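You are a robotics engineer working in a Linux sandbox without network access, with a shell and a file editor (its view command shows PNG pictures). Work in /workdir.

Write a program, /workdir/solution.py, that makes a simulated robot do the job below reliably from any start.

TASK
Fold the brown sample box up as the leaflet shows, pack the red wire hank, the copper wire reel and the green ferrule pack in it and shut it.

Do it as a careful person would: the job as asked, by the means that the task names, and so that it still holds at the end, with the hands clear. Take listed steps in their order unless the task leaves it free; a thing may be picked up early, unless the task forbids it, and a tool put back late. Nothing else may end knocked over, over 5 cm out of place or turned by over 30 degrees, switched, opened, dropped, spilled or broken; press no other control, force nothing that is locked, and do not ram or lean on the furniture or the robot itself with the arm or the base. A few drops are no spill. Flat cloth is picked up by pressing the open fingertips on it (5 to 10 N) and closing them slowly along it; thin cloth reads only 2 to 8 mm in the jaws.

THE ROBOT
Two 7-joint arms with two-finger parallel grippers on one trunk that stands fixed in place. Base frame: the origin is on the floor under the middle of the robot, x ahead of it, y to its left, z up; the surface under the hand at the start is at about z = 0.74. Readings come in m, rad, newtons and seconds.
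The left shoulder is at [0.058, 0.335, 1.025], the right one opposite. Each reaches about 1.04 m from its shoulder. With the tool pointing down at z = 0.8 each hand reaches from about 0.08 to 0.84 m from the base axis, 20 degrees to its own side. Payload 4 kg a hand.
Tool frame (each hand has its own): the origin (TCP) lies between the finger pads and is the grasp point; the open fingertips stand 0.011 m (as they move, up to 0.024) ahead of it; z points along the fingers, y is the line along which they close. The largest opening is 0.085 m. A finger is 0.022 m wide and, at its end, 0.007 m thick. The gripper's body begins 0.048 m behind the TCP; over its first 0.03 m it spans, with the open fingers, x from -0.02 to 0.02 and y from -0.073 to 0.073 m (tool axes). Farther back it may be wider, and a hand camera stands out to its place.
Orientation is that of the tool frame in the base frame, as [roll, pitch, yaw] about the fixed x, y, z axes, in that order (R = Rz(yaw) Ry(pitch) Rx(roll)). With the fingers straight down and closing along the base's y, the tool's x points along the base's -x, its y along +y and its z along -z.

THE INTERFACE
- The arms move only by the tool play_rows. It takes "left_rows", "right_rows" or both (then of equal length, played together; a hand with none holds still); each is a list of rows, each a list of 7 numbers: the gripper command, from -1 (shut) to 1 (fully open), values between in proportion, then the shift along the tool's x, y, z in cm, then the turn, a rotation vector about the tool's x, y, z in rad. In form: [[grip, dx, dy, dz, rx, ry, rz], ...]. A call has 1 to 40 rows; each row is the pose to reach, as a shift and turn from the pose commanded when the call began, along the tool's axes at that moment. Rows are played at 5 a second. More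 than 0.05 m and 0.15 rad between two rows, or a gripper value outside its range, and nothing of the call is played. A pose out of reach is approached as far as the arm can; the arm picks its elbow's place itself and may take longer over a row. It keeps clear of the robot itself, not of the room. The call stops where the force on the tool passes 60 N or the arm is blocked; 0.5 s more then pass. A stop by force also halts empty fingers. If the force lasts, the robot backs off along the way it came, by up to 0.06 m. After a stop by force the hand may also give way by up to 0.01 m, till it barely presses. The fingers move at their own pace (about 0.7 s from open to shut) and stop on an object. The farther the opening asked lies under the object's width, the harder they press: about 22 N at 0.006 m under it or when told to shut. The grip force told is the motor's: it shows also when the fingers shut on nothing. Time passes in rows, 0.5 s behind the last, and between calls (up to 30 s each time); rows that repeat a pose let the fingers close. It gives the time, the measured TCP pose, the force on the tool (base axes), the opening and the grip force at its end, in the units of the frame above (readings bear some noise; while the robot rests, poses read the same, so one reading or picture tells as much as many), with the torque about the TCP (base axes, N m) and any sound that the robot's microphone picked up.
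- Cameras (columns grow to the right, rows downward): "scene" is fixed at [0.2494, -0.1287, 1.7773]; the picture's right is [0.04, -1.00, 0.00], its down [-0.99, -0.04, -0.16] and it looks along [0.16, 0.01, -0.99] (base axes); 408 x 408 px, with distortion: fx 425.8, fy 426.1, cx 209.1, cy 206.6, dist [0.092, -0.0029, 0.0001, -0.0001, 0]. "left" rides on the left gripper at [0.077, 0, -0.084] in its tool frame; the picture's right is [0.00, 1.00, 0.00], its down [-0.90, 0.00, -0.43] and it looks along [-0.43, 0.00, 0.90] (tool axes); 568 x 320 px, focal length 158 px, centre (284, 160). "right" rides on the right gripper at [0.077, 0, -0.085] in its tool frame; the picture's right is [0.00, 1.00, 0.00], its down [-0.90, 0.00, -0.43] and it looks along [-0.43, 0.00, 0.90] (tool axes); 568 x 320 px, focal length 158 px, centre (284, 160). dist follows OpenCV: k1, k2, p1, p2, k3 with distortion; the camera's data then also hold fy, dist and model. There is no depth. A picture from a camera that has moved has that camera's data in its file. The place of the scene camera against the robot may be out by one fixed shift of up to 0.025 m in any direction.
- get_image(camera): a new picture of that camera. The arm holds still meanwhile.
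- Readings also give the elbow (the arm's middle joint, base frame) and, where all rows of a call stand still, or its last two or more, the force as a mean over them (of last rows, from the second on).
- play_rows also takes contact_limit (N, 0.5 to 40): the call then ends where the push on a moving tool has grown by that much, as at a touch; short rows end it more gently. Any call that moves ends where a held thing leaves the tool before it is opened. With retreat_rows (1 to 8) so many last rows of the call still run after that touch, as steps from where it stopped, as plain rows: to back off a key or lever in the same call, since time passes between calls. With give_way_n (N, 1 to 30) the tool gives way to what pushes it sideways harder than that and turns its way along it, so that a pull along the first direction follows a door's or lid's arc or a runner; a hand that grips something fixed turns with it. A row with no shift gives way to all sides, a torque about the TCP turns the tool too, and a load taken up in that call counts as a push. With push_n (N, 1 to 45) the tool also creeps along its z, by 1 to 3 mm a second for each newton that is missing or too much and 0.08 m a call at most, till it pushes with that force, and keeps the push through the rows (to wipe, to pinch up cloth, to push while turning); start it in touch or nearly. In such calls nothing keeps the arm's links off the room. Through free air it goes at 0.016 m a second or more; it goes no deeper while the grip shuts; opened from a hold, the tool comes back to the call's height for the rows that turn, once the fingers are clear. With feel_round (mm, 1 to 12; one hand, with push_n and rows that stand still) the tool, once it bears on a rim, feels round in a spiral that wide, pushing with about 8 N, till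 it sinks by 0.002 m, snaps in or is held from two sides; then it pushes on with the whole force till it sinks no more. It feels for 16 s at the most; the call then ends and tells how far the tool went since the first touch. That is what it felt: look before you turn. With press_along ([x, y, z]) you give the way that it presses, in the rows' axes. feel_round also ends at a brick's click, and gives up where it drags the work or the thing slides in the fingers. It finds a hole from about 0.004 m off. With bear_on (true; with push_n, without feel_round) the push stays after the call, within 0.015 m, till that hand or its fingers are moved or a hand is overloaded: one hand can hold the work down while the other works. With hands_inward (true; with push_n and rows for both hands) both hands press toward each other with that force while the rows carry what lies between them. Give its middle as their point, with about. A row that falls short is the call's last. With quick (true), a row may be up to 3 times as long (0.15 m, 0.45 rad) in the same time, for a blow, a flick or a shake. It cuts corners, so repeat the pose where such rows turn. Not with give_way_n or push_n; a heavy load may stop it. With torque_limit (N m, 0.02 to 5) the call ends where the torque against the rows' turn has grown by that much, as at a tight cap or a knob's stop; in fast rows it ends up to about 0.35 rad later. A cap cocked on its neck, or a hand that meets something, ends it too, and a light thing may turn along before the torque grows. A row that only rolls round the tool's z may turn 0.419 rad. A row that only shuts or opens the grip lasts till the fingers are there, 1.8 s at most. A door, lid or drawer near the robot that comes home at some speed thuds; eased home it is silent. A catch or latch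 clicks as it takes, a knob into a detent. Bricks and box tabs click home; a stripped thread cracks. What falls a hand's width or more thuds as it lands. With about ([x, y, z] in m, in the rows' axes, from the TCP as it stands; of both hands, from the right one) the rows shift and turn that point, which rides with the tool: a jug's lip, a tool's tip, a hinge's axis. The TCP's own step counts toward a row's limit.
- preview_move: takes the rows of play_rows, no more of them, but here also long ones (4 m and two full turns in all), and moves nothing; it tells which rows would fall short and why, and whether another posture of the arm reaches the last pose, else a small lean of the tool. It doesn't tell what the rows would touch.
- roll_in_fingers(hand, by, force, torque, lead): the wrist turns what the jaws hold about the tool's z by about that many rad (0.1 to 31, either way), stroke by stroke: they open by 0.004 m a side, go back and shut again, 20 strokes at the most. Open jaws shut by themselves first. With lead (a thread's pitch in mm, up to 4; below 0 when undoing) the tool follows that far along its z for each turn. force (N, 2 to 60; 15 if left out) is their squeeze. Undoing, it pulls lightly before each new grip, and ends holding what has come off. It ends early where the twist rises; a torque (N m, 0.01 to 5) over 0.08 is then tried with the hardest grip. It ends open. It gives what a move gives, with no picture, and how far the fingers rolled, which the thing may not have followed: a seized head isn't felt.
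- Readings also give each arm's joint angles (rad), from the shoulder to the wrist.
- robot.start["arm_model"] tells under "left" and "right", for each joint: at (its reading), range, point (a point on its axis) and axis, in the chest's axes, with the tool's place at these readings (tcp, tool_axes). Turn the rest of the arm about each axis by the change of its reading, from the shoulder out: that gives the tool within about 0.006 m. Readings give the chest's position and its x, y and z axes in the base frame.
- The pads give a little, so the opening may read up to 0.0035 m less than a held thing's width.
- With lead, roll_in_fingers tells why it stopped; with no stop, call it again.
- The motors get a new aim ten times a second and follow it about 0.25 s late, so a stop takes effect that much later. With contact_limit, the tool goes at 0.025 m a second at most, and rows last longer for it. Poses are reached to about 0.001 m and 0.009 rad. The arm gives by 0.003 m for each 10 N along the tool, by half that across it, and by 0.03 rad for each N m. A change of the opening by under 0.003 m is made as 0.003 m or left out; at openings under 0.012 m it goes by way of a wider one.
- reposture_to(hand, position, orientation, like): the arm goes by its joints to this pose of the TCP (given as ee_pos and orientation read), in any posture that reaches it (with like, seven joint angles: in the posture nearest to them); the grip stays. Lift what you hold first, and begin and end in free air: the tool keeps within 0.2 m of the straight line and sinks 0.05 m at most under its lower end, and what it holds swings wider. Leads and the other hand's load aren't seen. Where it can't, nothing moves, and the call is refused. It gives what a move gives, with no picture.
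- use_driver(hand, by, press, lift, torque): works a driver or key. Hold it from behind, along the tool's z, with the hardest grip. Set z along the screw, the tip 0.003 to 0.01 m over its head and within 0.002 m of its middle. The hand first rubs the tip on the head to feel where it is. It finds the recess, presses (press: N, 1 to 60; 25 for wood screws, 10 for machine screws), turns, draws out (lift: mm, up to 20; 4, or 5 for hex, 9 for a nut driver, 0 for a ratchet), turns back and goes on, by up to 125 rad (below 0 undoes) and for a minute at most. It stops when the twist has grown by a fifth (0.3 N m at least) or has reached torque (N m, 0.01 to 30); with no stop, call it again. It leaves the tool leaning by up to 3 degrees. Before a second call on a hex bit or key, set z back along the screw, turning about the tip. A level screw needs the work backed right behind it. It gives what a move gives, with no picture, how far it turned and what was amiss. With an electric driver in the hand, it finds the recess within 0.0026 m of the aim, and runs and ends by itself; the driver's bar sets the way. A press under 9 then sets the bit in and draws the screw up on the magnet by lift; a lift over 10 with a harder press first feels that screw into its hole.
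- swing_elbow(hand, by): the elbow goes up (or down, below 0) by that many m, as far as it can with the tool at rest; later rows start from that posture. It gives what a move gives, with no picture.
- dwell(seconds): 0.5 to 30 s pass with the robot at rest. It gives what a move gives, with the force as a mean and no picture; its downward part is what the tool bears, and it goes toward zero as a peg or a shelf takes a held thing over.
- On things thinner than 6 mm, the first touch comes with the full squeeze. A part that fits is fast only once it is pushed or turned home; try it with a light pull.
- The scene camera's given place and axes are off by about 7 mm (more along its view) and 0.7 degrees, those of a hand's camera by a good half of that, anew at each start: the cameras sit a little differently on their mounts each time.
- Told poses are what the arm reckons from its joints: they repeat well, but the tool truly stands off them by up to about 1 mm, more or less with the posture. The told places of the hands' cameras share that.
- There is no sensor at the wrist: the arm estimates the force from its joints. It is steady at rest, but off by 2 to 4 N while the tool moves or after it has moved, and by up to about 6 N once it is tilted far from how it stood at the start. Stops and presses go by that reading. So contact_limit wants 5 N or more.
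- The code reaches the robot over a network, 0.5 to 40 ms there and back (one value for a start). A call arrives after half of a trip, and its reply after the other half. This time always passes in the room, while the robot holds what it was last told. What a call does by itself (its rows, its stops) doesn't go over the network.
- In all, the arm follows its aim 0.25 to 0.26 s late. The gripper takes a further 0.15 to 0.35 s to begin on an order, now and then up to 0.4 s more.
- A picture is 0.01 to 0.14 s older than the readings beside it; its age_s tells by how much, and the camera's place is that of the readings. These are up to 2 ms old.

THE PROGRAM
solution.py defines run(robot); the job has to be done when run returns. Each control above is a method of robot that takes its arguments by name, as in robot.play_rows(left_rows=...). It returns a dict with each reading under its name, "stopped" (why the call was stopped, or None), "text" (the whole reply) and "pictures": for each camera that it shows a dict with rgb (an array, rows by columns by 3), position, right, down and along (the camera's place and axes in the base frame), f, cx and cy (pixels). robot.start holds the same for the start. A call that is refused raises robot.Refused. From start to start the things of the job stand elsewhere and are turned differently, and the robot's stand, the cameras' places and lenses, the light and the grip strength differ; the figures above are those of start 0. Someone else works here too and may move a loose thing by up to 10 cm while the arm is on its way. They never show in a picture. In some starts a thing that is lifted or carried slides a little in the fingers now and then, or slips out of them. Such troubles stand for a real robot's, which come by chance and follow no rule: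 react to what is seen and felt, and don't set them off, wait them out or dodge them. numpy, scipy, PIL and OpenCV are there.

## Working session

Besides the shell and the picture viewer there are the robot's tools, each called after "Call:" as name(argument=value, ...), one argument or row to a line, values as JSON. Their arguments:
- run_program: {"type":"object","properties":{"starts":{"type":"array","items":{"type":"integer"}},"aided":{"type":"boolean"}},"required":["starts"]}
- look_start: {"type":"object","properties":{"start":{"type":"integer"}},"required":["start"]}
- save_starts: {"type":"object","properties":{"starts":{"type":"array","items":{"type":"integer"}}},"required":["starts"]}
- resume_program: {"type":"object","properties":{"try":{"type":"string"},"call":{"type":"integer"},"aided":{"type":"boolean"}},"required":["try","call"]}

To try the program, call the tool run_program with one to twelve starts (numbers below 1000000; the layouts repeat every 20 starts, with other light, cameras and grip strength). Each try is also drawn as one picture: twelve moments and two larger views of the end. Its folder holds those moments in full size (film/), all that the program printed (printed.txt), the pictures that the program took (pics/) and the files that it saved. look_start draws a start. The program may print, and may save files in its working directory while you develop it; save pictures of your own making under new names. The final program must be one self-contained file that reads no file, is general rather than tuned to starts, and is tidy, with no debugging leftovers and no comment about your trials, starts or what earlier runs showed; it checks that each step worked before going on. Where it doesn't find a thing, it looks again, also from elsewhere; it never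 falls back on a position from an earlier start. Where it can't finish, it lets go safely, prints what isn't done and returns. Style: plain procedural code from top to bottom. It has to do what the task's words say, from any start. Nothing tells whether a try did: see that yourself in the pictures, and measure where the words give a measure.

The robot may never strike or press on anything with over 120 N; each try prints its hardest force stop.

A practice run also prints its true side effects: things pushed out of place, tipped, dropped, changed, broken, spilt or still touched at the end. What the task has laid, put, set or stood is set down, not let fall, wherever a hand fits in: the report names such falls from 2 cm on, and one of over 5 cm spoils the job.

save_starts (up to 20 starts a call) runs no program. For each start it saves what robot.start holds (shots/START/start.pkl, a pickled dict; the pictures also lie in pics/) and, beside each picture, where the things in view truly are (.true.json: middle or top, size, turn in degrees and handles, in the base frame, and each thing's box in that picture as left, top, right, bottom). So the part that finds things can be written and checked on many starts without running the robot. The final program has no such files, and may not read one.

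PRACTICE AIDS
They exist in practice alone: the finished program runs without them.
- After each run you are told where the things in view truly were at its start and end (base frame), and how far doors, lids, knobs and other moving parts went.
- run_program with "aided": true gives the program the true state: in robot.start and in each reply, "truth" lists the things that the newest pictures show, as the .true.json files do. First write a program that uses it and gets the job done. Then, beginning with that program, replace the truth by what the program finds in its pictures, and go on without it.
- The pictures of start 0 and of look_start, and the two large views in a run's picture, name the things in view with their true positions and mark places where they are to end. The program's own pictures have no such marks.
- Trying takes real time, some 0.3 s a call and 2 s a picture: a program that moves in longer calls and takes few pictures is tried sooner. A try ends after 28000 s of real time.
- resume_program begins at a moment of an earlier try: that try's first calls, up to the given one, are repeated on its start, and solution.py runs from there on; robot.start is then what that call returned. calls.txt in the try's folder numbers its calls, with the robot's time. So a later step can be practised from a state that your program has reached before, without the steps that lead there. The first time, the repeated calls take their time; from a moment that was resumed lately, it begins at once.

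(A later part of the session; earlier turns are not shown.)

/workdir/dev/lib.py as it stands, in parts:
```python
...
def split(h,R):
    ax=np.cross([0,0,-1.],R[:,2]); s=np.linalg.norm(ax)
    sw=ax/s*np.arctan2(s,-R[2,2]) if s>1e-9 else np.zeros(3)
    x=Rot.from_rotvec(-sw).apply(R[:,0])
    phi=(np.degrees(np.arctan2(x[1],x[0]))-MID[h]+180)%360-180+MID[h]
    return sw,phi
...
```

Call:
run_program(
  starts=[21,23,25,27,34,39],
  aided=true,
)

```text
start 21: the program ran to its end; ended at 895 s after 501 calls; force stops 5, the hardest at 73 N; side effects: none; picture: runs/042_start21/film.png
truly, at the start (base frame, m): brown sample box middle [0.432, -0.232, 0.741], turned -154.0 degrees; red wire hank middle [0.536, 0.187, 0.749], turned -108.0 degrees; brown sample box inside top [0.432, -0.233, 0.743], turned -154.0 degrees; copper wire reel middle [0.385, 0.072, 0.75], turned 21.0 degrees; green ferrule pack middle [0.582, 0.018, 0.75], turned 175.0 degrees; brown sample box back wall middle [0.481, -0.334, 0.741], turned to -0.0 degrees (shut 90.0, open 0.0); brown sample box left side middle [0.529, -0.185, 0.741], turned to -0.0 degrees (shut 90.0, open 0.0); brown sample box left back ear middle [0.578, -0.287, 0.741], turned to 0.0 degrees (shut 90.0, open 0.0); brown sample box left front ear middle [0.48, -0.084, 0.741], turned to -0.0 degrees (shut 90.0, open 0.0); brown sample box right side middle [0.334, -0.278, 0.741], turned to -0.0 degrees (shut 90.0, open 0.0); brown sample box inner wall middle [0.357, -0.076, 0.741], turned to -0.0 degrees (shut 90.0, open 0.0); brown sample box right back ear middle [0.383, -0.38, 0.741], turned to 0.0 degrees (shut 90.0, open 0.0); brown sample box front wall middle [0.383, -0.13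, 0.741], turned to -0.0 degrees (shut 90.0, open 0.0); brown sample box wall top middle [0.37, -0.103, 0.741], turned to -0.0 degrees (shut 90.0, open 0.0); brown sample box lid middle [0.527, -0.431, 0.741], turned to 0.0 degrees (shut 90.0, open 0.0); brown sample box left lid wing middle [0.617, -0.392, 0.741], turned to 0.0 degrees (shut 90.0, open 0.0)
truly, at the end (base frame, m): brown sample box middle [0.43, -0.019, 0.741], turned -176.0 degrees; red wire hank middle [0.434, -0.069, 0.752], turned 5.0 degrees; brown sample box inside top [0.431, -0.021, 0.743], turned -176.0 degrees; copper wire reel middle [0.395, -0.011, 0.753], turned 16.0 degrees; green ferrule pack middle [0.463, -0.002, 0.753], turned -178.0 degrees; brown sample box lid flap middle [0.443, -0.206, 0.938], turned to 54.1 degrees (shut 90.0, open 0.0); brown sample box lid middle [0.441, -0.183, 0.845], turned to 32.1 degrees (shut 90.0, open 0.0); brown sample box right lid wing middle [0.364, -0.171, 0.857], turned to 92.1 degrees (shut 90.0, open 0.0); brown sample box left lid wing middle [0.515, -0.161, 0.857], turned to 94.8 degrees (shut 90.0, open 0.0); brown sample box wall top middle [0.425, 0.064, 0.795], turned to 84.7 degrees (shut 90.0, open 0.0); brown sample box inner wall middle [0.425, 0.061, 0.769], turned to 94.5 degrees (shut 90.0, open 0.0); brown sample box front wall middle [0.425, 0.068, 0.768], turned to 89.5 degrees (shut 90.0, open 0.0); brown sample box left side middle [0.512, -0.014, 0.768], turned to 89.1 degrees (shut 90.0, open 0.0); brown sample box right side middle [0.349, -0.024, 0.768], turned to 89.0 degrees (shut 90.0, open 0.0); brown sample box back wall middle [0.437, -0.128, 0.756], turned to 33.4 degrees (shut 90.0, open 0.0); brown sample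 box right back ear middle [0.383, -0.104, 0.769], turned to 92.2 degrees (shut 90.0, open 0.0)
truly, parts that move: brown sample box back wall turns from 90 (shut) to 0 (open) degrees: -0 at the start, -0.2 to 71.4 on the way, 33.4 at the end; brown sample box left side turns from 90 (shut) to 0 (open) degrees: -0 at the start, -0 to 156.8 on the way, 89.1 at the end; brown sample box left back ear turns from 90 (shut) to 0 (open) degrees: 0 at the start, -64.5 to 157.6 on the way, 93.4 at the end; brown sample box left front ear turns from 90 (shut) to 0 (open) degrees: -0 at the start, -64.5 to 157.3 on the way, 89.6 at the end; brown sample box right side turns from 90 (shut) to 0 (open) degrees: -0 at the start, -0 to 157.4 on the way, 89 at the end; brown sample box inner wall turns from 90 (shut) to 0 (open) degrees: -0 at the start, -0 to 109 on the way, 94.5 at the end; brown sample box right back ear turns from 90 (shut) to 0 (open) degrees: 0 at the start, -66.8 to 155.1 on the way, 92.2 at the end; brown sample box front wall turns from 90 (shut) to 0 (open) degrees: -0 at the start, -0.1 to 90.6 on the way, 89.5 at the end
Trying again: the copper wire reel is not in the fingers
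Trying again: stopped in row 25 (right hand): the force on the tool passed its limit at 68 N (the readings are from after the stop); the commanded pose is now the measured one
Trying again: stopped in row 25 (right hand): the force on the tool passed its limit at 71 N (the readings are from after the stop); the commanded pose is now the measured one
Trying again: stopped in row 25 (right hand): the force on the tool passed its limit at 64 N (the readings are from after the stop); the commanded pose is now the measured one
Trying again: stopped in row 25 (right hand): the force on the tool passed its limit at 73 N (the readings are from after the stop); the commanded pose is now the measured one
Trying again: stopped in row 25 (right hand): the force on the tool passed its limit at 73 N (the readings are from after the stop); the commanded pose is now the measured one
Not done: shutting the lid, and the steps after it.

start 23: the program ran to its end; ended at 729 s after 401 calls; force stops 0; side effects: none; picture: runs/042_start23/film.png
truly, at the start (base frame, m): brown sample box middle [0.509, -0.19, 0.741], turned 179.0 degrees; red wire hank middle [0.525, 0.155, 0.749], turned -123.0 degrees; brown sample box inside top [0.509, -0.192, 0.743], turned 179.0 degrees; copper wire reel middle [0.319, -0.114, 0.75], turned -10.0 degrees; green ferrule pack middle [0.376, 0.202, 0.75], turned -142.0 degrees; brown sample box inner wall middle [0.51, -0.018, 0.741], turned to -0.0 degrees (shut 90.0, open 0.0); brown sample box wall top middle [0.51, -0.047, 0.741], turned to -0.0 degrees (shut 90.0, open 0.0); brown sample box back wall middle [0.508, -0.303, 0.741], turned to -0.0 degrees (shut 90.0, open 0.0); brown sample box right back ear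 middle [0.4, -0.302, 0.741], turned to 0.0 degrees (shut 90.0, open 0.0); brown sample box right side middle [0.4, -0.189, 0.741], turned to -0.0 degrees (shut 90.0, open 0.0); brown sample box front wall middle [0.51, -0.077, 0.741], turned to -0.0 degrees (shut 90.0, open 0.0); brown sample box lid middle [0.507, -0.411, 0.741], turned to 0.0 degrees (shut 90.0, open 0.0); brown sample box right lid wing middle [0.409, -0.414, 0.741], turned to 0.0 degrees (shut 90.0, open 0.0); brown sample box left front ear middle [0.618, -0.079, 0.741], turned to -0.0 degrees (shut 90.0, open 0.0); brown sample box left back ear middle [0.616, -0.304, 0.741], turned to 0.0 degrees (shut 90.0, open 0.0); brown sample box right front ear middle [0.402, -0.077, 0.741], turned to -0.0 degrees (shut 90.0, open 0.0)
truly, at the end (base frame, m): brown sample box middle [0.435, -0.063, 0.741], turned -179.0 degrees; brown sample box wall top middle [0.433, 0.021, 0.795], turned to 89.2 degrees (shut 90.0, open 0.0); brown sample box lid middle [0.435, -0.07, 0.794], turned to 92.4 degrees (shut 90.0, open 0.0); brown sample box lid flap middle [0.433, 0.012, 0.772], turned to 87.4 degrees (shut 90.0, open 0.0); brown sample box front wall middle [0.433, 0.024, 0.768], turned to 89.5 degrees (shut 90.0, open 0.0); brown sample box inner wall middle [0.433, 0.017, 0.768], turned to 90.0 degrees (shut 90.0, open 0.0); brown sample box right lid wing middle [0.359, -0.068, 0.774], turned to 92.9 degrees (shut 90.0, open 0.0); brown sample box back wall middle [0.437, -0.15, 0.768], turned to 87.7 degrees (shut 90.0, open 0.0); brown sample box left side middle [0.517, -0.061, 0.768], turned to 90.0 degrees (shut 90.0, open 0.0); brown sample box right side middle [0.354, -0.065, 0.768],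 turned to 89.9 degrees (shut 90.0, open 0.0); leaflet middle [0.806, -0.279, 0.873], turned -90.0 degrees
truly, parts that move: brown sample box inner wall turns from 90 (shut) to 0 (open) degrees: -0 at the start, -0 to 109.3 on the way, 90 at the end; brown sample box wall top turns from 90 (shut) to 0 (open) degrees: -0 at the start, -0 to 97.2 on the way, 89.2 at the end; brown sample box back wall turns from 90 (shut) to 0 (open) degrees: -0 at the start, -0.2 to 90.5 on the way, 87.7 at the end; brown sample box right back ear turns from 90 (shut) to 0 (open) degrees: 0 at the start, -56.7 to 156.9 on the way, 90.2 at the end; brown sample box right side turns from 90 (shut) to 0 (open) degrees: -0 at the start, -0 to 154.3 on the way, 89.9 at the end; brown sample box front wall turns from 90 (shut) to 0 (open) degrees: -0 at the start, -0.1 to 91 on the way, 89.5 at the end; brown sample box lid turns from 90 (shut) to 0 (open) degrees: 0 at the start, -0.6 to 92.4 on the way, 92.4 at the end; brown sample box right lid wing turns from 90 (shut) to 0 (open) degrees: 0 at the start, 0 to 156.8 on the way, 92.9 at the end
The box is folded, packed and shut.

start 25: the program ran to its end; ended at 719 s after 386 calls; force stops 0; side effects: none; picture: runs/042_start25/film.png
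truly, at the start (base frame, m): brown sample box middle [0.535, -0.186, 0.741], turned 149.0 degrees; red wire hank middle [0.616, 0.131, 0.749], turned -68.0 degrees; brown sample box inside top [0.534, -0.188, 0.743], turned 149.0 degrees; copper wire reel middle [0.328, 0.192, 0.75], turned 59.0 degrees; green ferrule pack middle [0.366, -0.049, 0.75], turned -63.0 degrees; brown sample box back wall middle [0.477, -0.284, 0.741], turned to -0.0 degrees (shut 90.0, open 0.0); brown sample box lid middle [0.422, -0.376, 0.741], turned to 0.0 degrees (shut 90.0, open 0.0); brown sample box right back ear middle [0.385, -0.227, 0.741], turned to 0.0 degrees (shut 90.0, open 0.0); brown sample box left back ear middle [0.57, -0.338, 0.741], turned to 0.0 degrees (shut 90.0, open 0.0); brown sample box right lid wing middle [0.336, -0.329, 0.741], turned to 0.0 degrees (shut 90.0, open 0.0); brown sample box left lid wing middle [0.504, -0.429, 0.741], turned to 0.0 degrees (shut 90.0, open 0.0); brown sample box right side middle [0.443, -0.131, 0.741], turned to -0.0 degrees (shut 90.0, open 0.0); brown sample box right front ear middle [0.501, -0.034, 0.741], turned to -0.0 degrees (shut 90.0, open 0.0); brown sample box left side middle [0.628, -0.242, 0.741], turned to -0.0 degrees (shut 90.0, open 0.0); brown sample box lid flap middle [0.369, -0.465, 0.741], turned to 0.0 degrees (shut 90.0, open 0.0); brown sample box inner wall middle [0.624, -0.038, 0.741], turned to -0.0 degrees (shut 90.0, open 0.0)
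truly, at the end (base frame, m): brown sample box wall top middle [0.45, 0.021, 0.795], turned to 89.3 degrees (shut 90.0, open 0.0); brown sample box lid middle [0.443, -0.07, 0.794], turned to 92.4 degrees (shut 90.0, open 0.0); brown sample box lid flap middle [0.45, 0.012, 0.772], turned to 87.3 degrees (shut 90.0, open 0.0); brown sample box front wall middle [0.451, 0.024, 0.768], turned to 89.5 degrees (shut 90.0, open 0.0); brown sample box inner wall middle [0.45, 0.017, 0.768], turned to 90.0 degrees (shut 90.0, open 0.0); brown sample box back wall middle [0.436, -0.15, 0.768], turned to 87.7 degrees (shut 90.0, open 0.0); brown sample box right lid wing middle [0.368, -0.06, 0.774], turned to 94.8 degrees (shut 90.0, open 0.0); brown sample box left side middle [0.525, -0.069, 0.768], turned to 89.8 degrees (shut 90.0, open 0.0); brown sample box right side middle [0.362, -0.056, 0.768], turned to 89.9 degrees (shut 90.0, open 0.0)
truly, parts that move: brown sample box back wall turns from 90 (shut) to 0 (open) degrees: -0 at the start, -0.2 to 90.5 on the way, 87.7 at the end; brown sample box lid turns from 90 (shut) to 0 (open) degrees: 0 at the start, -0.7 to 92.4 on the way, 92.4 at the end; brown sample box right back ear turns from 90 (shut) to 0 (open) degrees: 0 at the start, -64.3 to 156 on the way, 90 at the end; brown sample box left back ear turns from 90 (shut) to 0 (open) degrees: 0 at the start, -58.4 to 157.1 on the way, 90 at the end; brown sample box right lid wing turns from 90 (shut) to 0 (open) degrees: 0 at the start, 0 to 159.9 on the way, 94.8 at the end; brown sample box left lid wing turns from 90 (shut) to 0 (open) degrees: 0 at the start, 0 to 161.2 on the way, 95.5 at the end; brown sample box right side turns from 90 (shut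) to 0 (open) degrees: -0 at the start, -0 to 156.6 on the way, 89.9 at the end; brown sample box right front ear turns from 90 (shut) to 0 (open) degrees: -0 at the start, -64.3 to 157.4 on the way, 89.6 at the end
The box is folded, packed and shut.

start 27: the program ran to its end; ended at 707 s after 385 calls; force stops 0; side effects: none; picture: runs/042_start27/film.png
truly, at the start (base frame, m): brown sample box middle [0.479, -0.018, 0.741], turned 171.0 degrees; red wire hank middle [0.74, 0.173, 0.749], turned 18.0 degrees; brown sample box inside top [0.478, -0.02, 0.743], turned 171.0 degrees; copper wire reel middle [0.456, 0.356, 0.75], turned -61.0 degrees; green ferrule pack middle [0.437, 0.241, 0.75], turned 76.0 degrees; brown sample box right side middle [0.372, -0.002, 0.741], turned to -0.0 degrees (shut 90.0, open 0.0); brown sample box right back ear middle [0.355, -0.113, 0.741], turned to 0.0 degrees (shut 90.0, open 0.0); brown sample box back wall middle [0.462, -0.13, 0.741], turned to -0.0 degrees (shut 90.0, open 0.0); brown sample box right front ear middle [0.389, 0.109, 0.741], turned to -0.0 degrees (shut 90.0, open 0.0); brown sample box inner wall middle [0.504, 0.153, 0.741], turned to -0.0 degrees (shut 90.0, open 0.0); brown sample box front wall middle [0.496, 0.094, 0.741], turned to -0.0 degrees (shut 90.0, open 0.0); brown sample box right lid wing middle [0.349, -0.226, 0.741], turned to 0.0 degrees (shut 90.0, open 0.0); brown sample box wall top middle [0.5, 0.123, 0.741], turned to -0.0 degrees (shut 90.0, open 0.0); brown sample box lid middle [0.446, -0.237, 0.741], turned to 0.0 degrees (shut 90.0, open 0.0); brown sample box left side middle [0.586, -0.034, 0.741], turned to -0.0 degrees (shut 90.0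, open 0.0); brown sample box left back ear middle [0.569, -0.146, 0.741], turned to 0.0 degrees (shut 90.0, open 0.0)
truly, at the end (base frame, m): brown sample box wall top middle [0.538, 0.021, 0.795], turned to 88.5 degrees (shut 90.0, open 0.0); brown sample box lid middle [0.537, -0.07, 0.795], turned to 92.3 degrees (shut 90.0, open 0.0); brown sample box lid flap middle [0.538, 0.013, 0.773], turned to 87.5 degrees (shut 90.0, open 0.0); brown sample box front wall middle [0.538, 0.024, 0.768], turned to 89.5 degrees (shut 90.0, open 0.0); brown sample box inner wall middle [0.538, 0.017, 0.769], turned to 90.7 degrees (shut 90.0, open 0.0); brown sample box back wall middle [0.536, -0.15, 0.768], turned to 87.6 degrees (shut 90.0, open 0.0); brown sample box right lid wing middle [0.461, -0.065, 0.774], turned to 93.3 degrees (shut 90.0, open 0.0); brown sample box left side middle [0.618, -0.064, 0.768], turned to 90.1 degrees (shut 90.0, open 0.0); brown sample box right side middle [0.455, -0.061, 0.768], turned to 89.8 degrees (shut 90.0, open 0.0); leaflet middle [0.902, -0.177, 0.873], turned -96.0 degrees
truly, parts that move: brown sample box right side turns from 90 (shut) to 0 (open) degrees: -0 at the start, -0 to 153.8 on the way, 89.8 at the end; brown sample box right back ear turns from 90 (shut) to 0 (open) degrees: 0 at the start, -54.7 to 160.2 on the way, 90 at the end; brown sample box back wall turns from 90 (shut) to 0 (open) degrees: -0 at the start, -0.2 to 90.5 on the way, 87.6 at the end; brown sample box right front ear turns from 90 (shut) to 0 (open) degrees: -0 at the start, -54.8 to 156.1 on the way, 89.6 at the end; brown sample box inner wall turns from 90 (shut) to 0 (open) degrees: -0 at the start, -0 to 108.8 on the way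, 90.7 at the end; brown sample box front wall turns from 90 (shut) to 0 (open) degrees: -0 at the start, -0.1 to 90.8 on the way, 89.5 at the end; brown sample box right lid wing turns from 90 (shut) to 0 (open) degrees: 0 at the start, 0 to 157.7 on the way, 93.3 at the end; brown sample box wall top turns from 90 (shut) to 0 (open) degrees: -0 at the start, -0 to 97.2 on the way, 88.5 at the end
The box is folded, packed and shut.

start 34: the program ran to its end; ended at 772 s after 432 calls; force stops 1, the hardest at 60 N; side effects: none; picture: runs/042_start34/film.png
truly, at the start (base frame, m): brown sample box middle [0.335, -0.176, 0.741], turned -167.0 degrees; red wire hank middle [0.447, 0.138, 0.749], turned -151.0 degrees; brown sample box inside top [0.335, -0.178, 0.743], turned -167.0 degrees; copper wire reel middle [0.295, 0.14, 0.75], turned -45.0 degrees; green ferrule pack middle [0.566, 0.162, 0.75], turned -160.0 degrees; brown sample box left back ear middle [0.466, -0.261, 0.741], turned to 0.0 degrees (shut 90.0, open 0.0); brown sample box left side middle [0.44, -0.151, 0.741], turned to -0.0 degrees (shut 90.0, open 0.0); brown sample box left lid wing middle [0.482, -0.372, 0.741], turned to 0.0 degrees (shut 90.0, open 0.0); leaflet middle [0.71, -0.23, 0.873], turned -88.0 degrees; brown sample box back wall middle [0.361, -0.286, 0.741], turned to -0.0 degrees (shut 90.0, open 0.0); brown sample box lid middle [0.386, -0.391, 0.741], turned to 0.0 degrees (shut 90.0, open 0.0); brown sample box left front ear middle [0.414, -0.042, 0.741], turned to -0.0 degrees (shut 90.0, open 0.0); brown sample box right back ear middle [0.256, -0.31, 0.741], turned to 0.0 degrees (shut 90.0, open 0.0); brown sample box lid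 flap middle [0.41, -0.492, 0.741], turned to 0.0 degrees (shut 90.0, open 0.0); brown sample box right lid wing middle [0.292, -0.417, 0.741], turned to 0.0 degrees (shut 90.0, open 0.0); brown sample box front wall middle [0.309, -0.066, 0.741], turned to -0.0 degrees (shut 90.0, open 0.0)
truly, at the end (base frame, m): brown sample box wall top middle [0.413, 0.033, 0.795], turned to 88.4 degrees (shut 90.0, open 0.0); brown sample box lid middle [0.415, -0.058, 0.794], turned to 92.4 degrees (shut 90.0, open 0.0); brown sample box lid flap middle [0.413, 0.025, 0.772], turned to 87.3 degrees (shut 90.0, open 0.0); brown sample box front wall middle [0.413, 0.036, 0.768], turned to 89.5 degrees (shut 90.0, open 0.0); brown sample box inner wall middle [0.413, 0.029, 0.769], turned to 90.8 degrees (shut 90.0, open 0.0); brown sample box back wall middle [0.417, -0.138, 0.768], turned to 87.6 degrees (shut 90.0, open 0.0); brown sample box right lid wing middle [0.339, -0.056, 0.774], turned to 93.7 degrees (shut 90.0, open 0.0); brown sample box left side middle [0.496, -0.049, 0.768], turned to 89.9 degrees (shut 90.0, open 0.0); brown sample box right side middle [0.333, -0.053, 0.768], turned to 89.9 degrees (shut 90.0, open 0.0); leaflet middle [0.71, -0.23, 0.873], turned -88.0 degrees
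truly, parts that move: brown sample box left back ear turns from 90 (shut) to 0 (open) degrees: 0 at the start, -70.4 to 153.9 on the way, 89.5 at the end; brown sample box left side turns from 90 (shut) to 0 (open) degrees: -0 at the start, -0 to 158.4 on the way, 89.9 at the end; brown sample box left lid wing turns from 90 (shut) to 0 (open) degrees: 0 at the start, 0 to 160 on the way, 94.8 at the end; brown sample box back wall turns from 90 (shut) to 0 (open) degrees: -0 at the start, -0.2 to 90.5 on the way, 87.6 at the end; brown sample box lid turns from 90 (shut) to 0 (open) degrees: 0 at the start, -0.4 to 92.4 on the way, 92.4 at the end; brown sample box left front ear turns from 90 (shut) to 0 (open) degrees: -0 at the start, -70.4 to 161.6 on the way, 89.6 at the end; brown sample box right back ear turns from 90 (shut) to 0 (open) degrees: 0 at the start, -60.9 to 158.9 on the way, 89.5 at the end; brown sample box lid flap turns from 90 (shut) to 0 (open) degrees: 0 at the start, 0 to 127.6 on the way, 87.3 at the end
Trying again: stopped in row 15 (left hand): the force on the tool passed its limit at 60 N (the readings are from after the stop); the commanded pose is now the measured one
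The box is folded, packed and shut.

start 39: the program ran to its end; ended at 661 s after 344 calls; force stops 0; side effects: none; picture: runs/042_start39/film.png
truly, at the start (base frame, m): brown sample box middle [0.445, -0.031, 0.741], turned -171.0 degrees; red wire hank middle [0.537, 0.301, 0.749], turned 172.0 degrees; brown sample box inside top [0.445, -0.032, 0.743], turned -171.0 degrees; copper wire reel middle [0.572, 0.396, 0.75], turned 82.0 degrees; green ferrule pack middle [0.39, 0.302, 0.75], turned -33.0 degrees; brown sample box right side middle [0.338, -0.047, 0.741], turned to -0.0 degrees (shut 90.0, open 0.0); brown sample box right front ear middle [0.321, 0.064, 0.741], turned to -0.0 degrees (shut 90.0, open 0.0); brown sample box front wall middle [0.428, 0.081, 0.741], turned to -0.0 degrees (shut 90.0, open 0.0); brown sample box wall top middle [0.423, 0.111, 0.741], turned to -0.0 degrees (shut 90.0, open 0.0); brown sample box inner wall middle [0.419, 0.14, 0.741], turned to -0.0 degrees (shut 90.0, open 0.0); brown sample box right back ear middle [0.355, -0.158, 0.741], turned to 0.0 degrees (shut 90.0, open 0.0); brown sample box back wall middle [0.461, -0.143, 0.741], turned to -0.0 degrees (shut 90.0, open 0.0); brown sample box left side middle [0.552, -0.015, 0.741], turned to -0.0 degrees (shut 90.0, open 0.0); brown sample box left front ear middle [0.535, 0.097, 0.741], turned to -0.0 degrees (shut 90.0, open 0.0); brown sample box left back ear middle [0.568, -0.126, 0.741], turned to 0.0 degrees (shut 90.0, open 0.0); brown sample box right lid wing middle [0.382, -0.268, 0.741], turned to 0.0 degrees (shut 90.0, open 0.0)
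truly, at the end (base frame, m): brown sample box wall top middle [0.426, 0.034, 0.795], turned to 89.5 degrees (shut 90.0, open 0.0); brown sample box lid middle [0.431, -0.057, 0.794], turned to 92.4 degrees (shut 90.0, open 0.0); brown sample box lid flap middle [0.426, 0.026, 0.772], turned to 87.3 degrees (shut 90.0, open 0.0); brown sample box front wall middle [0.426, 0.037, 0.768], turned to 89.5 degrees (shut 90.0, open 0.0); brown sample box inner wall middle [0.426, 0.03, 0.768], turned to 89.8 degrees (shut 90.0, open 0.0); brown sample box back wall middle [0.435, -0.137, 0.768], turned to 87.7 degrees (shut 90.0, open 0.0); brown sample box right lid wing middle [0.355, -0.057, 0.774], turned to 93.9 degrees (shut 90.0, open 0.0); brown sample box right side middle [0.349, -0.054, 0.768], turned to 89.9 degrees (shut 90.0, open 0.0); brown sample box left side middle [0.512, -0.045, 0.768], turned to 89.9 degrees (shut 90.0, open 0.0); leaflet middle [0.765, -0.147, 0.873], turned -102.0 degrees
truly, parts that move: brown sample box right side turns from 90 (shut) to 0 (open) degrees: -0 at the start, -0 to 155.4 on the way, 89.9 at the end; brown sample box right front ear turns from 90 (shut) to 0 (open) degrees: -0 at the start, -60.5 to 156 on the way, 89.6 at the end; brown sample box front wall turns from 90 (shut) to 0 (open) degrees: -0 at the start, -0.2 to 91.1 on the way, 89.5 at the end; brown sample box wall top turns from 90 (shut) to 0 (open) degrees: -0 at the start, -0 to 97.1 on the way, 89.5 at the end; brown sample box inner wall turns from 90 (shut) to 0 (open) degrees: -0 at the start, -0 to 108.8 on the way, 89.8 at the end; brown sample box right back ear turns from 90 (shut) to 0 (open) degrees: 0 at the start, -60.4 to 160 on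 the way, 90 at the end; brown sample box back wall turns from 90 (shut) to 0 (open) degrees: -0 at the start, -0.2 to 90.5 on the way, 87.7 at the end; brown sample box left side turns from 90 (shut) to 0 (open) degrees: -0 at the start, -0 to 158.2 on the way, 89.9 at the end
The box is folded, packed and shut.
```

```bash
cd /workdir; ls runs | tail -7; ./ls_
```

```text
041_start0
042_start21
042_start23
042_start25
042_start27
042_start34
042_start39
## 042_start21
   sides PRINT 38 Trying again: the copper wire reel is not in the fingers
   sides look(1s) n=44 q=[0.98] box [ 432.9 -233.5 205.8] err [ 0.6 -0.3 0.1] coperr[-50. 14.]
   back_wall look(1s) n=372 q=[1.0] box [432.5 -56.1 181.8] err [-0.2 -0.9 0.1] top=90/75 inner=93/104 back=31/32 lid=24/22 flap=40/55 e++=92/88 s-=88/88 e-+=93/88 rederr[-3. -4.]
   box TEXT 431 swing_lid_over:1152 stopped in row 25 (right hand): the force on the tool passed its limit at 68 N (the readings are from after th
   box PRINT 431 Trying again: stopped in row 25 (right hand): the force on the tool passed its limit at 68 N (the readings are from after the stop); the commanded pose is now the measured one
   box TEXT 447 swing_lid_over:1152 stopped in row 25 (right hand): the force on the tool passed its limit at 71 N (the readings are from after th
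   box PRINT 447 Trying again: stopped in row 25 (right hand): the force on the tool passed its limit at 71 N (the readings are from after the stop); the commanded pose is now the measured one
   box TEXT 463 swing_lid_over:1152 stopped in row 25 (right hand): the force on the tool passed its limit at 64 N (the readings are from after th
   box PRINT 463 Trying again: stopped in row 25 (right hand): the force on the tool passed its limit at 64 N (the readings are from after the stop); the commanded pose is now the measured one
   box TEXT 479 swing_lid_over:1152 stopped in row 25 (right hand): the force on the tool passed its limit at 73 N (the readings are from after th
   box PRINT 479 Trying again: stopped in row 25 (right hand): the force on the tool passed its limit at 73 N (the readings are from after the stop); the commanded pose is now the measured one
   box TEXT 495 swing_lid_over:1152 stopped in row 25 (right hand): the force on the tool passed its limit at 73 N (the readings are from after th
   box PRINT 495 Trying again: stopped in row 25 (right hand): the force on the tool passed its limit at 73 N (the readings are from after the stop); the commanded pose is now the measured one
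   box PRINT 501 Not done: shutting the lid, and the steps after it.
  looks [1, 8, 4, 2, 3, 1, 3, 5] first s+93 s-92 e++92 e-+93 e+-93 e--93 w+94 w-95 flap75 back32
   END 501 back=41 e-+=93 lid=32 w-=95 top=85 inner=94 flap=54 red[0,48,12] cop[35,-12,13] gre[-34,-16,13]
## 042_start23
   sides look(1s) n=69 q=[0.98] box [432.8 -66.2 180.4] err [-2.4 2.9 2.8]
  looks [1, 7, 4, 1, 3, 1, 3, 1] first s+91 s-92 e++93 e-+92 e+-93 e--93 w+93 w-96 flap74 back36
   END 401 w+=93 w-=96 flap=87 red[-1,45,12] cop[34,-18,13] gre[-34,-21,13]
## 042_start25
   sides look(1s) n=31 q=[1.0] box [ 534.8 -188.5 149. ] err [ 0.5 -0.7 -0.2] coperr[ 5. -4.]
   things look(1s) n=351 q=[0.99] box [445. -64.7 175.2] err [ 2.2 -1. -0.1]
  looks [1, 6, 4, 1, 3, 1, 3, 1] first s+92 s-90 e++92 e-+93 e+-93 e--93 w+95 w-96 flap74 back36
   END 386 w+=95 w-=96 flap=87 red[0,45,12] cop[36,-20,13] gre[-32,-23,13]
## 042_start27
  looks [1, 4, 4, 1, 4, 1, 3, 1] first s+90 s-92 e++95 e-+92 e+-92 e--95 w+94 w-95 flap76 back36
   END 385 w+=93 w-=95 red[-2,45,12] cop[35,-19,13] gre[-35,-22,13]
## 042_start34
   sides look(1s) n=31 q=[0.99] box [ 335.4 -178.6 193.5] err [ 0.1 -0.9 0. ] greerr[ 2. -14.]
   sides look(1s) n=47 q=[1.0] box [ 335.6 -178.4 193.4] err [ 0.3 -0.7 -0. ] greerr[ 2. -15.]
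   front_wall TEXT 198 raise_front_wall:1005 stopped in row 15 (left hand): the force on the tool passed its limit at 60 N (the readings are from after the
   front_wall PRINT 198 Trying again: stopped in row 15 (left hand): the force on the tool passed its limit at 60 N (the readings are from after the stop); the commanded pose is now the measured one
   things look(1s) n=381 q=[0.99] box [415. -52.5 181.5] err [ 0.6 -0.1 -0.1] rederr[-1. -5.]
  looks [1, 7, 4, 3, 3, 1, 3, 1] first s+92 s-94 e++94 e-+91 e+-92 e--96 w+94 w-95 flap75 back36
   END 432 w-=95 flap=87 w+=94 red[-1,45,12] cop[36,-18,13] gre[-34,-22,13]
## 042_start39
   sides look(1s) n=27 q=[0.99] box [432.3 -57.5 182.3] err [-2.9 -5.8 -5.3]
   sides look(1s) n=50 q=[0.96] box [432.3 -56. 184. ] err [-1.8 0.3 0.1] s+=93/91 e+-=-31/-31 e++=-31/-31
  looks [1, 3, 4, 1, 3, 1, 3, 1] first s+91 s-93 e++95 e-+91 e+-92 e--94 w+94 w-96 flap75 back36
   END 344 w+=94 flap=87 w-=95 red[-3,44,12] cop[36,-20,13] gre[-34,-23,13]
```

```bash
cd /workdir; cat > vb <<'E'
#!/bin/bash
# vb run_start from to
awk -v a=$2 -v b=$3 '$1>=a && $1<=b' /workdir/runs/${1/_/_start}/verbose.txt | sed 's/  */ /g;s/\[ /[/g;s/ \]/]/g;s/<[a-z_]*:[0-9]*//;s/; the commanded.*//' | cut -d' ' -f1,3- | cut -c1-200 | grep -v "${4:-take_pic\|pictures_from\|rise:\|press:}"
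E
chmod +x vb; ./lg 042_21 | sed -n 3,32p | cut -c1-170; ./vb 042_21 355 372; ./vb 042_21 421 432; echo; ./vb 042_34 178 200
```

```text
survey(9s) n=15 q=[0.61, 0.98] box [ 432.8 -233.6 205.8] err [ 0.5 -0.4 0.1] 
===== fold_sides call 15 t None
 close red left [535.9 188.4 72.4] (array([-0.1, 1.4]), 0)
 carried red (556, 224) (array([ 0., -1., 9.]), -107.0)
look(1s) n=32 q=[0.98] box [ 432.5 -233.3 205.8] err [0.3 0. 0.1] 
 close cop left [384.6 72.5 0. ] (array([-0.4, 0.5]), -21)
PRINT 38 Trying again: the copper wire reel is not in the fingers
look(1s) n=44 q=[0.98] box [ 432.9 -233.5 205.8] err [ 0.6 -0.3 0.1] coperr[-50. 14.]
 close cop left [434.6 59.1 0. ] (array([-0.4, 0.1]), -13)
 carried cop (384, 208) (array([ 1., 0., 10.]), 12.0)
look(1s) n=62 q=[0.98] box [ 432.5 -233.4 205.9] err [ 0.2 -0.1 0.1] 
 close gre left [581.8 19. 175.6] (array([-0.2, 1. ]), 1)
 carried gre (648, 36) (array([ 1., -1., 10.]), 175.0)
look(1s) n=78 q=[0.97] box [ 432.4 -233.2 205.8] err [0.1 0.1 0.1] 
look(1s) n=89 q=[1.0] box [427.7 -98.9 187.3] err [-0.2 -0.1 0.3] 
look(1s) n=100 q=[1.0] box [432.7 -74.1 182.5] err [-0. 0.2 0.1] 
look(1s) n=123 q=[0.99] box [432.1 -73.7 183.7] err [-0.5 -0.1 0.1] s+=94/93 e+-=-36/-36 e++=-35/-36
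look(1s) n=146 q=[0.99] box [432. -73.9 183. ] err [-0.1 0. 0.3] s-=91/92 e--=-31/-32 e-+=-31/-31
===== fold_ears call 146 t None
look(1s) n=158 q=[0.99] box [431.8 -73.9 183.1] err [ 0. -0.4 0.2] s+=91/90 e++=92/92
look(1s) n=170 q=[1.0] box [431.3 -73.7 183.1] err [-0.2 -0.1 0.2] e-+=93/93
look(1s) n=182 q=[0.99] box [431.2 -73.7 183.1] err [-0.2 -0.2 0.2] e+-=92/93
look(1s) n=194 q=[0.99] box [431.1 -74. 183. ] err [-0.2 -0.1 0.3] e--=94/93
===== fold_front_wall call 194 t None
look(1s) n=250 q=[0.96] box [430.6 -50. 182.9] err [-0.3 -0.1 0.2] front=77/90 top=27/77 inner=63/102 e+-=92/90 e++=92/74 e--=94/90 e-+=93/79
 TEXT 262 roll_inner_wall:1027 heard: click, click
look(1s) n=285 q=[1.0] box [430.8 -50.4 182.9] err [ 0.2 -0.5 -0. ] front=90/90 top=90/89 inner=93/90
===== fold_lid call 285 t None
look(1s) n=308 q=[0.99] box [429.9 -51.3 182.3] err [0.3 0.3 0.1] w+=95/94
look(1s) n=331 q=[0.99] box [432.1 -52.1 181.7] err [ 0.4 0.2 -0. ] w-=95/95
355 fold_back:1089 l [-0.4 -0.2 100.7] F[-1.2 -2.1 0.3] w0.0 r [0.2 324.9 98.] F[1.9 -0.3 0.1] w34.4 
362 fold_back:1091 r [-0. 305.4 16.4] F[2.3 -0.6 -0.3] w34.4 
363 fold_back:1092 r [0.1 304.2 16.9] F[1.4 -2.1 1.7] w2.7 
364 fold_back:1095 r [-0.3 79.4 229.8] F[-0.4 4.3 -10.7] w2.7 flap=17 inner=101 s+=88 top=78 e++=78 back=22
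365 fold_back:1097 flap=26 inner=104 top=75 s-=88 back=71 e++=88 e-+=88
366 fold_back:1098 r [-0. 222. 178.2] F[1.9 -4.7 -5.4] w2.7 flap=58 lid=12
367 fold_back:1099 r [-0.2 195.2 255.7] F[1.2 1.5 0.2] w40.0 flap=55 back=32
368 lift:330 l [0.5 0.8 126.7] F[-0.7 -0.8 -3.] w0.0 
422 swing_lid_over:1148 l [-1.4 -76.9 129.5] F[0.5 -1. 0.2] w0.0 r [0.2 378.2 251.9] F[-0.6 0.6 -2.3] w0.0 
423 swing_lid_over:1149 r [-0.4 377.5 112.2] F[1.3 0.7 -1.6] w0.0 
430 swing_lid_over:1151 r [-0.1 273.4 69.8] F[0.9 0.5 -1.4] w0.0 
431 swing_lid_over:1152 r [-6. 69.9 120.8] F[1.9 3.3 -1.7] w85.6 lid=57 top=77 back=65 e-+=94 stopped in row 25 (right hand): the force on the tool passed its limit at 68 N (the readings are from afte
432 back_off:359 l [-1.2 -118.5 107.8] F[1.2 0.1 -2.6] w0.0 inner=102 e++=93

182 raise_front_wall:998 l [-0.3 -176.8 91.9] F[2.9 1. -0.1] w59.2 r [0.7 42.1 89.7] F[-0.9 0.4 -1.7] w0.0 
183 pry_up:876 l [-0.4 -176.7 9.3] F[1.1 1.9 1.3] w59.2 
184 pry_up:877 l [-0.8 -176.6 2.] F[0.2 0.1 0.6] w59.2 stopped in row 7 (left hand): the force on the tool changed by as much as was asked
191 pry_up:889 l [0.1 -173. 2.] F[1.4 -3.2 4.] w59.6 
192 pry_up:890 l [0.4 -168.8 1.7] F[-0.3 -8.8 4.] w60.8 r [0.4 41.8 6.] F[2.1 7.5 32.3] w0.0 
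193 pry_up:893 l [0.4 -168.4 1.6] F[-0.5 -13.7 4.3] w61.6 r [0.3 41.7 6.] F[2.7 11.3 32.8] w0.0 
194 pry_up:894 l [0.5 -142.1 46.7] F[-1. -6.2 7.9] w60.8 inner=52 top=10
195 pry_up:897 l [0.4 -161.4 24.2] F[-0.5 -6. 5.1] w60.8 inner=31 top=1
196 pry_up:898 l [1.2 -176.3 5.] F[1.6 0.9 3.9] w59.2 inner=23
197 raise_front_wall:1000 l [1.4 -240.3 72.] F[0.8 0.9 1.6] w59.2 
198 raise_front_wall:1005 l [1.3 -220.2 21.9] F[2.5 -0.3 4.2] w6.0 stopped in row 15 (left hand): the force on the tool passed its limit at 60 N (the readings are from after the
199 back_off:357 l [0.5 -219.5 21.8] F[1.3 2.2 4.] w20.0 
200 back_off:359 l [0.4 -240.7 77.6] F[1.4 1.6 -1.3] w20.0 
```

```bash
cd /workdir; ./vb 042_21 208 282 | cut -c1-150; ls runs/042_start21/pics | grep png | tail -36 | tr '\n' ' '; python3 - <<'E'
import cv2,glob
fs=sorted(glob.glob('/workdir/runs/042_start21/pics/*.png'))
sel=[f for f in fs if any(k in f for k in ('249_','250_','371_','372_'))]
ims=[cv2.resize(cv2.imread(f)[20:260,164:404],None,fx=3,fy=3,interpolation=cv2.INTER_CUBIC) for f in sel]
import numpy as np
cv2.imwrite('/workdir/v.png',np.vstack([np.hstack(ims[:2]),np.hstack(ims[2:4])]))
E
```

```text
208 pry_up:897 l [0.6 -160.3 24.1] F[1.4 -3.3 2.] w61.2 inner=10 top=23
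209 pry_up:898 l [0.7 -176.9 5.] F[-0.5 -1.1 0.6] w60.4 inner=6 top=16
210 raise_front_wall:1000 l [0.6 -240.2 70.9] F[-0.3 0.3 0.8] w60.4 
211 raise_front_wall:1005 l [-0.2 -220.2 5.7] F[0.5 -1.2 -0.1] w0.0 
212 raise_front_wall:1007 l [0.6 -77.3 88.2] F[1.1 -5.1 1.2] w0.0 inner=10 top=26 front=90
213 raise_front_wall:1008 
214 raise_front_wall:1009 l [-0.1 -205.1 35.] F[1.1 0.1 1.8] w0.0 inner=6 top=16 front=50
215 roll_inner_wall:1014 l [0.4 -195. 8.3] F[1.6 -0.3 1.5] w0.0 
216 roll_inner_wall:1016 l [0.1 -101.6 41.9] F[1.7 -3.7 -0.4] w0.0 front=90
217 roll_inner_wall:1020 l [0.6 -100.2 69.9] F[2.6 -2.5 -2.8] w0.0 front=87
218 roll_inner_wall:1023 l [-0.6 -80.7 57.3] F[0.9 -4. 5.7] w0.0 top=73 inner=13 front=91
219 roll_inner_wall:1027 l [-0.6 -80.4 56.5] F[1.2 -3.3 8.4] w0.0 top=77
220 roll_inner_wall:1027 l [-0.6 -80.4 56.3] F[1.5 -3.6 10.1] w0.0 inner=11
221 roll_inner_wall:1028 l [-0.3 -33.8 43.] F[-0.8 -3. 1.5] w0.0 inner=14 top=93
222 roll_inner_wall:1029 l [0.1 -51.9 18.2] F[0. 4. 0.8] w0.0 inner=53 top=98
223 push_inner_wall:1034 l [-0. -53. 8.] F[0.4 2.6 4.] w0.0 inner=60 e+-=92 e--=91
224 push_inner_wall:1041 l [-0.1 -55.5 8.9] F[-1.4 5.3 1.7] w0.0 r [-0.7 40.2 6.1] F[3.2 3.8 33.8] w0.0 inner=64 front=89 e+-=90 e--=90
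225 push_inner_wall:1041 l [0.1 -56. 9.6] F[-1.8 11.9 -1.4] w0.0 r [-0.8 40. 6.1] F[2.7 1.5 33.4] w0.0 
226 push_inner_wall:1041 l [0.4 -57.5 11.2] F[-1.6 16. -2.] w0.0 r [-0.6 39.7 6.1] F[0.5 -5.4 31.8] w0.0 inner=66 top=95
227 push_inner_wall:1041 l [0.9 -62.3 14.] F[0.3 17. -0.2] w0.0 r [-0.5 39.5 6.1] F[0.7 -9.5 31.1] w0.0 inner=82 top=84
228 push_inner_wall:1041 l [0.7 -66.2 15.4] F[0.3 18.7 0.] w0.0 r [-0.6 39.4 6.2] F[-0.1 -12. 31.] w0.0 inner=94 top=76
229 push_inner_wall:1041 l [0.8 -71.9 15.9] F[1.7 18.4 0.1] w0.0 r [-0.4 39.4 6.1] F[-0.5 -11.7 30.3] w0.0 inner=109 top=70
230 push_inner_wall:1041 l [1. -73.6 15.8] F[0.7 23.8 -4.5] w0.0 r [-0.4 39.2 6.2] F[-0.4 -12.4 30.5] w0.0 top=71
231 push_inner_wall:1041 l [1.8 -75.8 15.9] F[0.6 26.1 -6.4] w0.0 r [0.3 42.1 6.1] F[0.5 -14.4 30.8] w0.0 
232 push_inner_wall:1041 l [1.8 -81.6 16.1] F[2. 26. -8.] w0.0 r [0.6 43.5 6.4] F[1.7 -14.1 30.] w0.0 e++=84 e-+=87
233 push_inner_wall:1041 l [1.6 -86.1 16.6] F[1.8 26. -6.9] w0.0 r [0.8 43.7 6.4] F[1.8 -13.8 31.1] w0.0 e++=79 e-+=82
234 push_inner_wall:1041 l [1.1 -90.9 17.9] F[1.2 26.6 -6.7] w0.0 r [0.8 43.9 6.4] F[1.8 -13.4 31.1] w0.0 e++=74 e-+=80
235 push_inner_wall:1046 l [1.2 -89.6 15.2] F[-0.7 -1.1 0.1] w0.0 r [0.6 42.6 5.8] F[4.9 11.9 35.4] w0.0 inner=104 top=75
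236 push_inner_wall:1047 l [1.1 -71.5 83.] F[1.4 -0.8 -1.6] w0.0 
237 seat_tabs:1053 l [0.4 -87.3 74.5] F[0.4 0.8 1.1] w0.0 
244 seat_tabs:1055 
245 lift:330 l [-1.2 -92.3 76.4] F[-0.6 -0.3 -1.3] w0.0 
246 lift:330 r [-0.3 40.1 125.6] F[0.9 0.6 0.3] w0.0 
251 fold_front:1066 l [0.8 -205.8 125.3] F[0.6 0.8 -0.8] w0.0 r [-0.2 42. 109.9] F[1. 1.5 0.] w0.0 
258 fold_front:1068 l [-0.4 -205.7 35.2] F[0.8 0.2 0.8] w0.0 
259 roll_inner_wall:1014 l [-0.5 -195.2 9.4] F[0.3 -2.2 1.5] w0.0 
260 roll_inner_wall:1016 l [0.1 -101.5 43.5] F[-1.1 -3. 1.2] w0.0 
261 roll_inner_wall:1023 l [0.1 -81.7 56.1] F[0.5 -1.6 2.4] w0.0 top=80 inner=99
262 roll_inner_wall:1027 l [0. -80.5 55.2] F[3.7 -3. 14.] w0.0 top=84 inner=95 front=90 heard: click, click
263 roll_inner_wall:1028 l [-0.2 -33.9 42.8] F[-0.3 -1.3 0.9] w0.0 
264 roll_inner_wall:1029 l [0.2 -54.6 17.7] F[0.4 -1.2 -0.4] w0.0 
265 push_inner_wall:1034 l [-0.1 -54.3 7.] F[-0.3 -0.6 0.1] w0.0 
266 push_inner_wall:1041 l [-0.1 -59.9 8.] F[0.5 0.9 -1.5] w0.0 r [-0.2 41.7 6.2] F[-0.2 -3.1 30.1] w0.0 
267 push_inner_wall:1041 l [-0.6 -64.4 9.5] F[-0.5 1.8 -2.2] w0.0 r [-0.2 41.8 6.2] F[0.4 -4.1 30.1] w0.0 
268 push_inner_wall:1041 l [-0.7 -69.2 9.9] F[-0.4 2.8 -2.3] w0.0 r [-0.2 41.8 6.3] F[-0.1 -6.4 29.7] w0.0 
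269 push_inner_wall:1041 l [0. -70. 11.] F[-1.1 7.7 -2.1] w0.0 r [-0.2 41.8 6.3] F[-0. -6.5 29.7] w0.0 
270 push_inner_wall:1046 l [0.1 -68.9 8.7] F[-0.6 -0.8 -0.7] w0.0 r [-0.2 41.9 6.2] F[1. 0.7 31.4] w0.0 
271 push_inner_wall:1047 l [0.2 -51.1 77.] F[-0.2 -0.5 -0.3] w0.0 
272 seat_tabs:1053 l [0.7 -87.2 76.4] F[-0.8 -1.3 -0.4] w0.0 
279 seat_tabs:1055 
280 lift:330 l [-0.4 -88.2 115.] F[0.4 -0.7 -0.8] w0.0 
281 lift:330 r [0.2 41.7 126.2] F[1.2 2. -1.5] w0.0 
203_right.png 215_left.png 216_right.png 228_left.png 229_right.png 288_left.png 289_right.png 325_left.png 326_right.png 349_left.png 350_right.png 374_left.png 375_right.png 398_left.png 399_right.png 417_left.png 418_right.png 423_left.png 435_left.png 436_right.png 439_left.png 452_left.png 453_right.png 456_left.png 469_left.png 470_right.png 485_left.png 486_right.png 502_left.png 503_right.png 519_left.png 520_right.png 535_left.png 536_right.png 552_left.png 553_right.png Traceback (most recent call last):
  File "<stdin>", line 6, in <module>
    return _nx.concatenate(arrs, 1, dtype=dtype, casting=casting)
           ~~~~~~~~~~~~~~~^^^^^^^^^^^^^^^^^^^^^^^^^^^^^^^^^^^^^^^
ValueError: need at least one array to concatenate
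```

View /workdir/v.png

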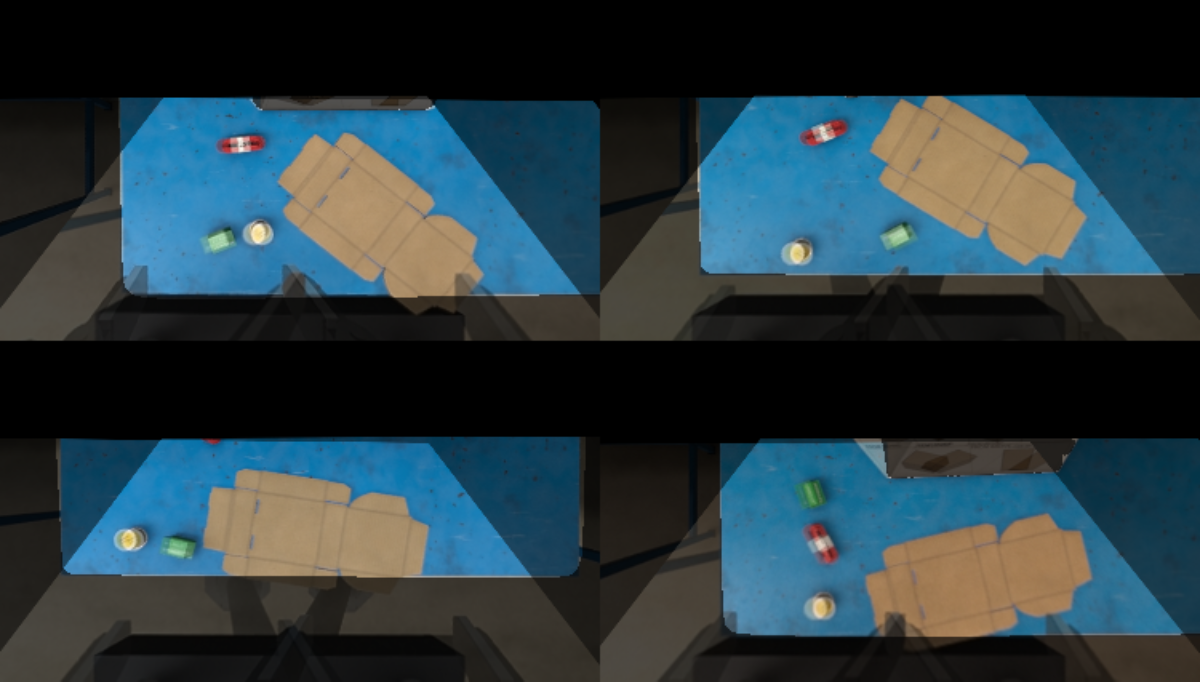

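```bash
cd /workdir; cat > pz <<'E'
#!/usr/bin/env python3
# pz run_start scale idx...  : crops of pictures by index into data.pkl-free pics folder (sorted, without 000)
import sys,glob,cv2,numpy as np,os
d=glob.glob('/workdir/runs/'+sys.argv[1].replace('_','_start'))[0]; sc=float(sys.argv[2])
fs=sorted(glob.glob(d+'/pics/*.png'),key=lambda f:int(os.path.basename(f).split('_')[0]))
ims=[]
for k in sys.argv[3:]:
    f=[f for f in fs if int(os.path.basename(f).split('_')[0])>=int(k)][0]
    im=cv2.resize(cv2.imread(f)[0:250,164:404],None,fx=sc,fy=sc,interpolation=cv2.INTER_CUBIC); cv2.putText(im,os.path.basename(f)[:-4],(3,14),0,0.5,(0,255,255),1); ims.append(im)
n=max(1,int(1700//ims[0].shape[1])); ims+=[ims[0]*0]*(-len(ims)%n if len(ims)>n else 0)
cv2.imwrite('/workdir/v.png',np.vstack([np.hstack(ims[i:i+n]) for i in range(0,len(ims),n)]))
E
chmod +x pz; ./pz 042_21 2.3 288 289 417 418 502 503
```

```text
(no output)
```

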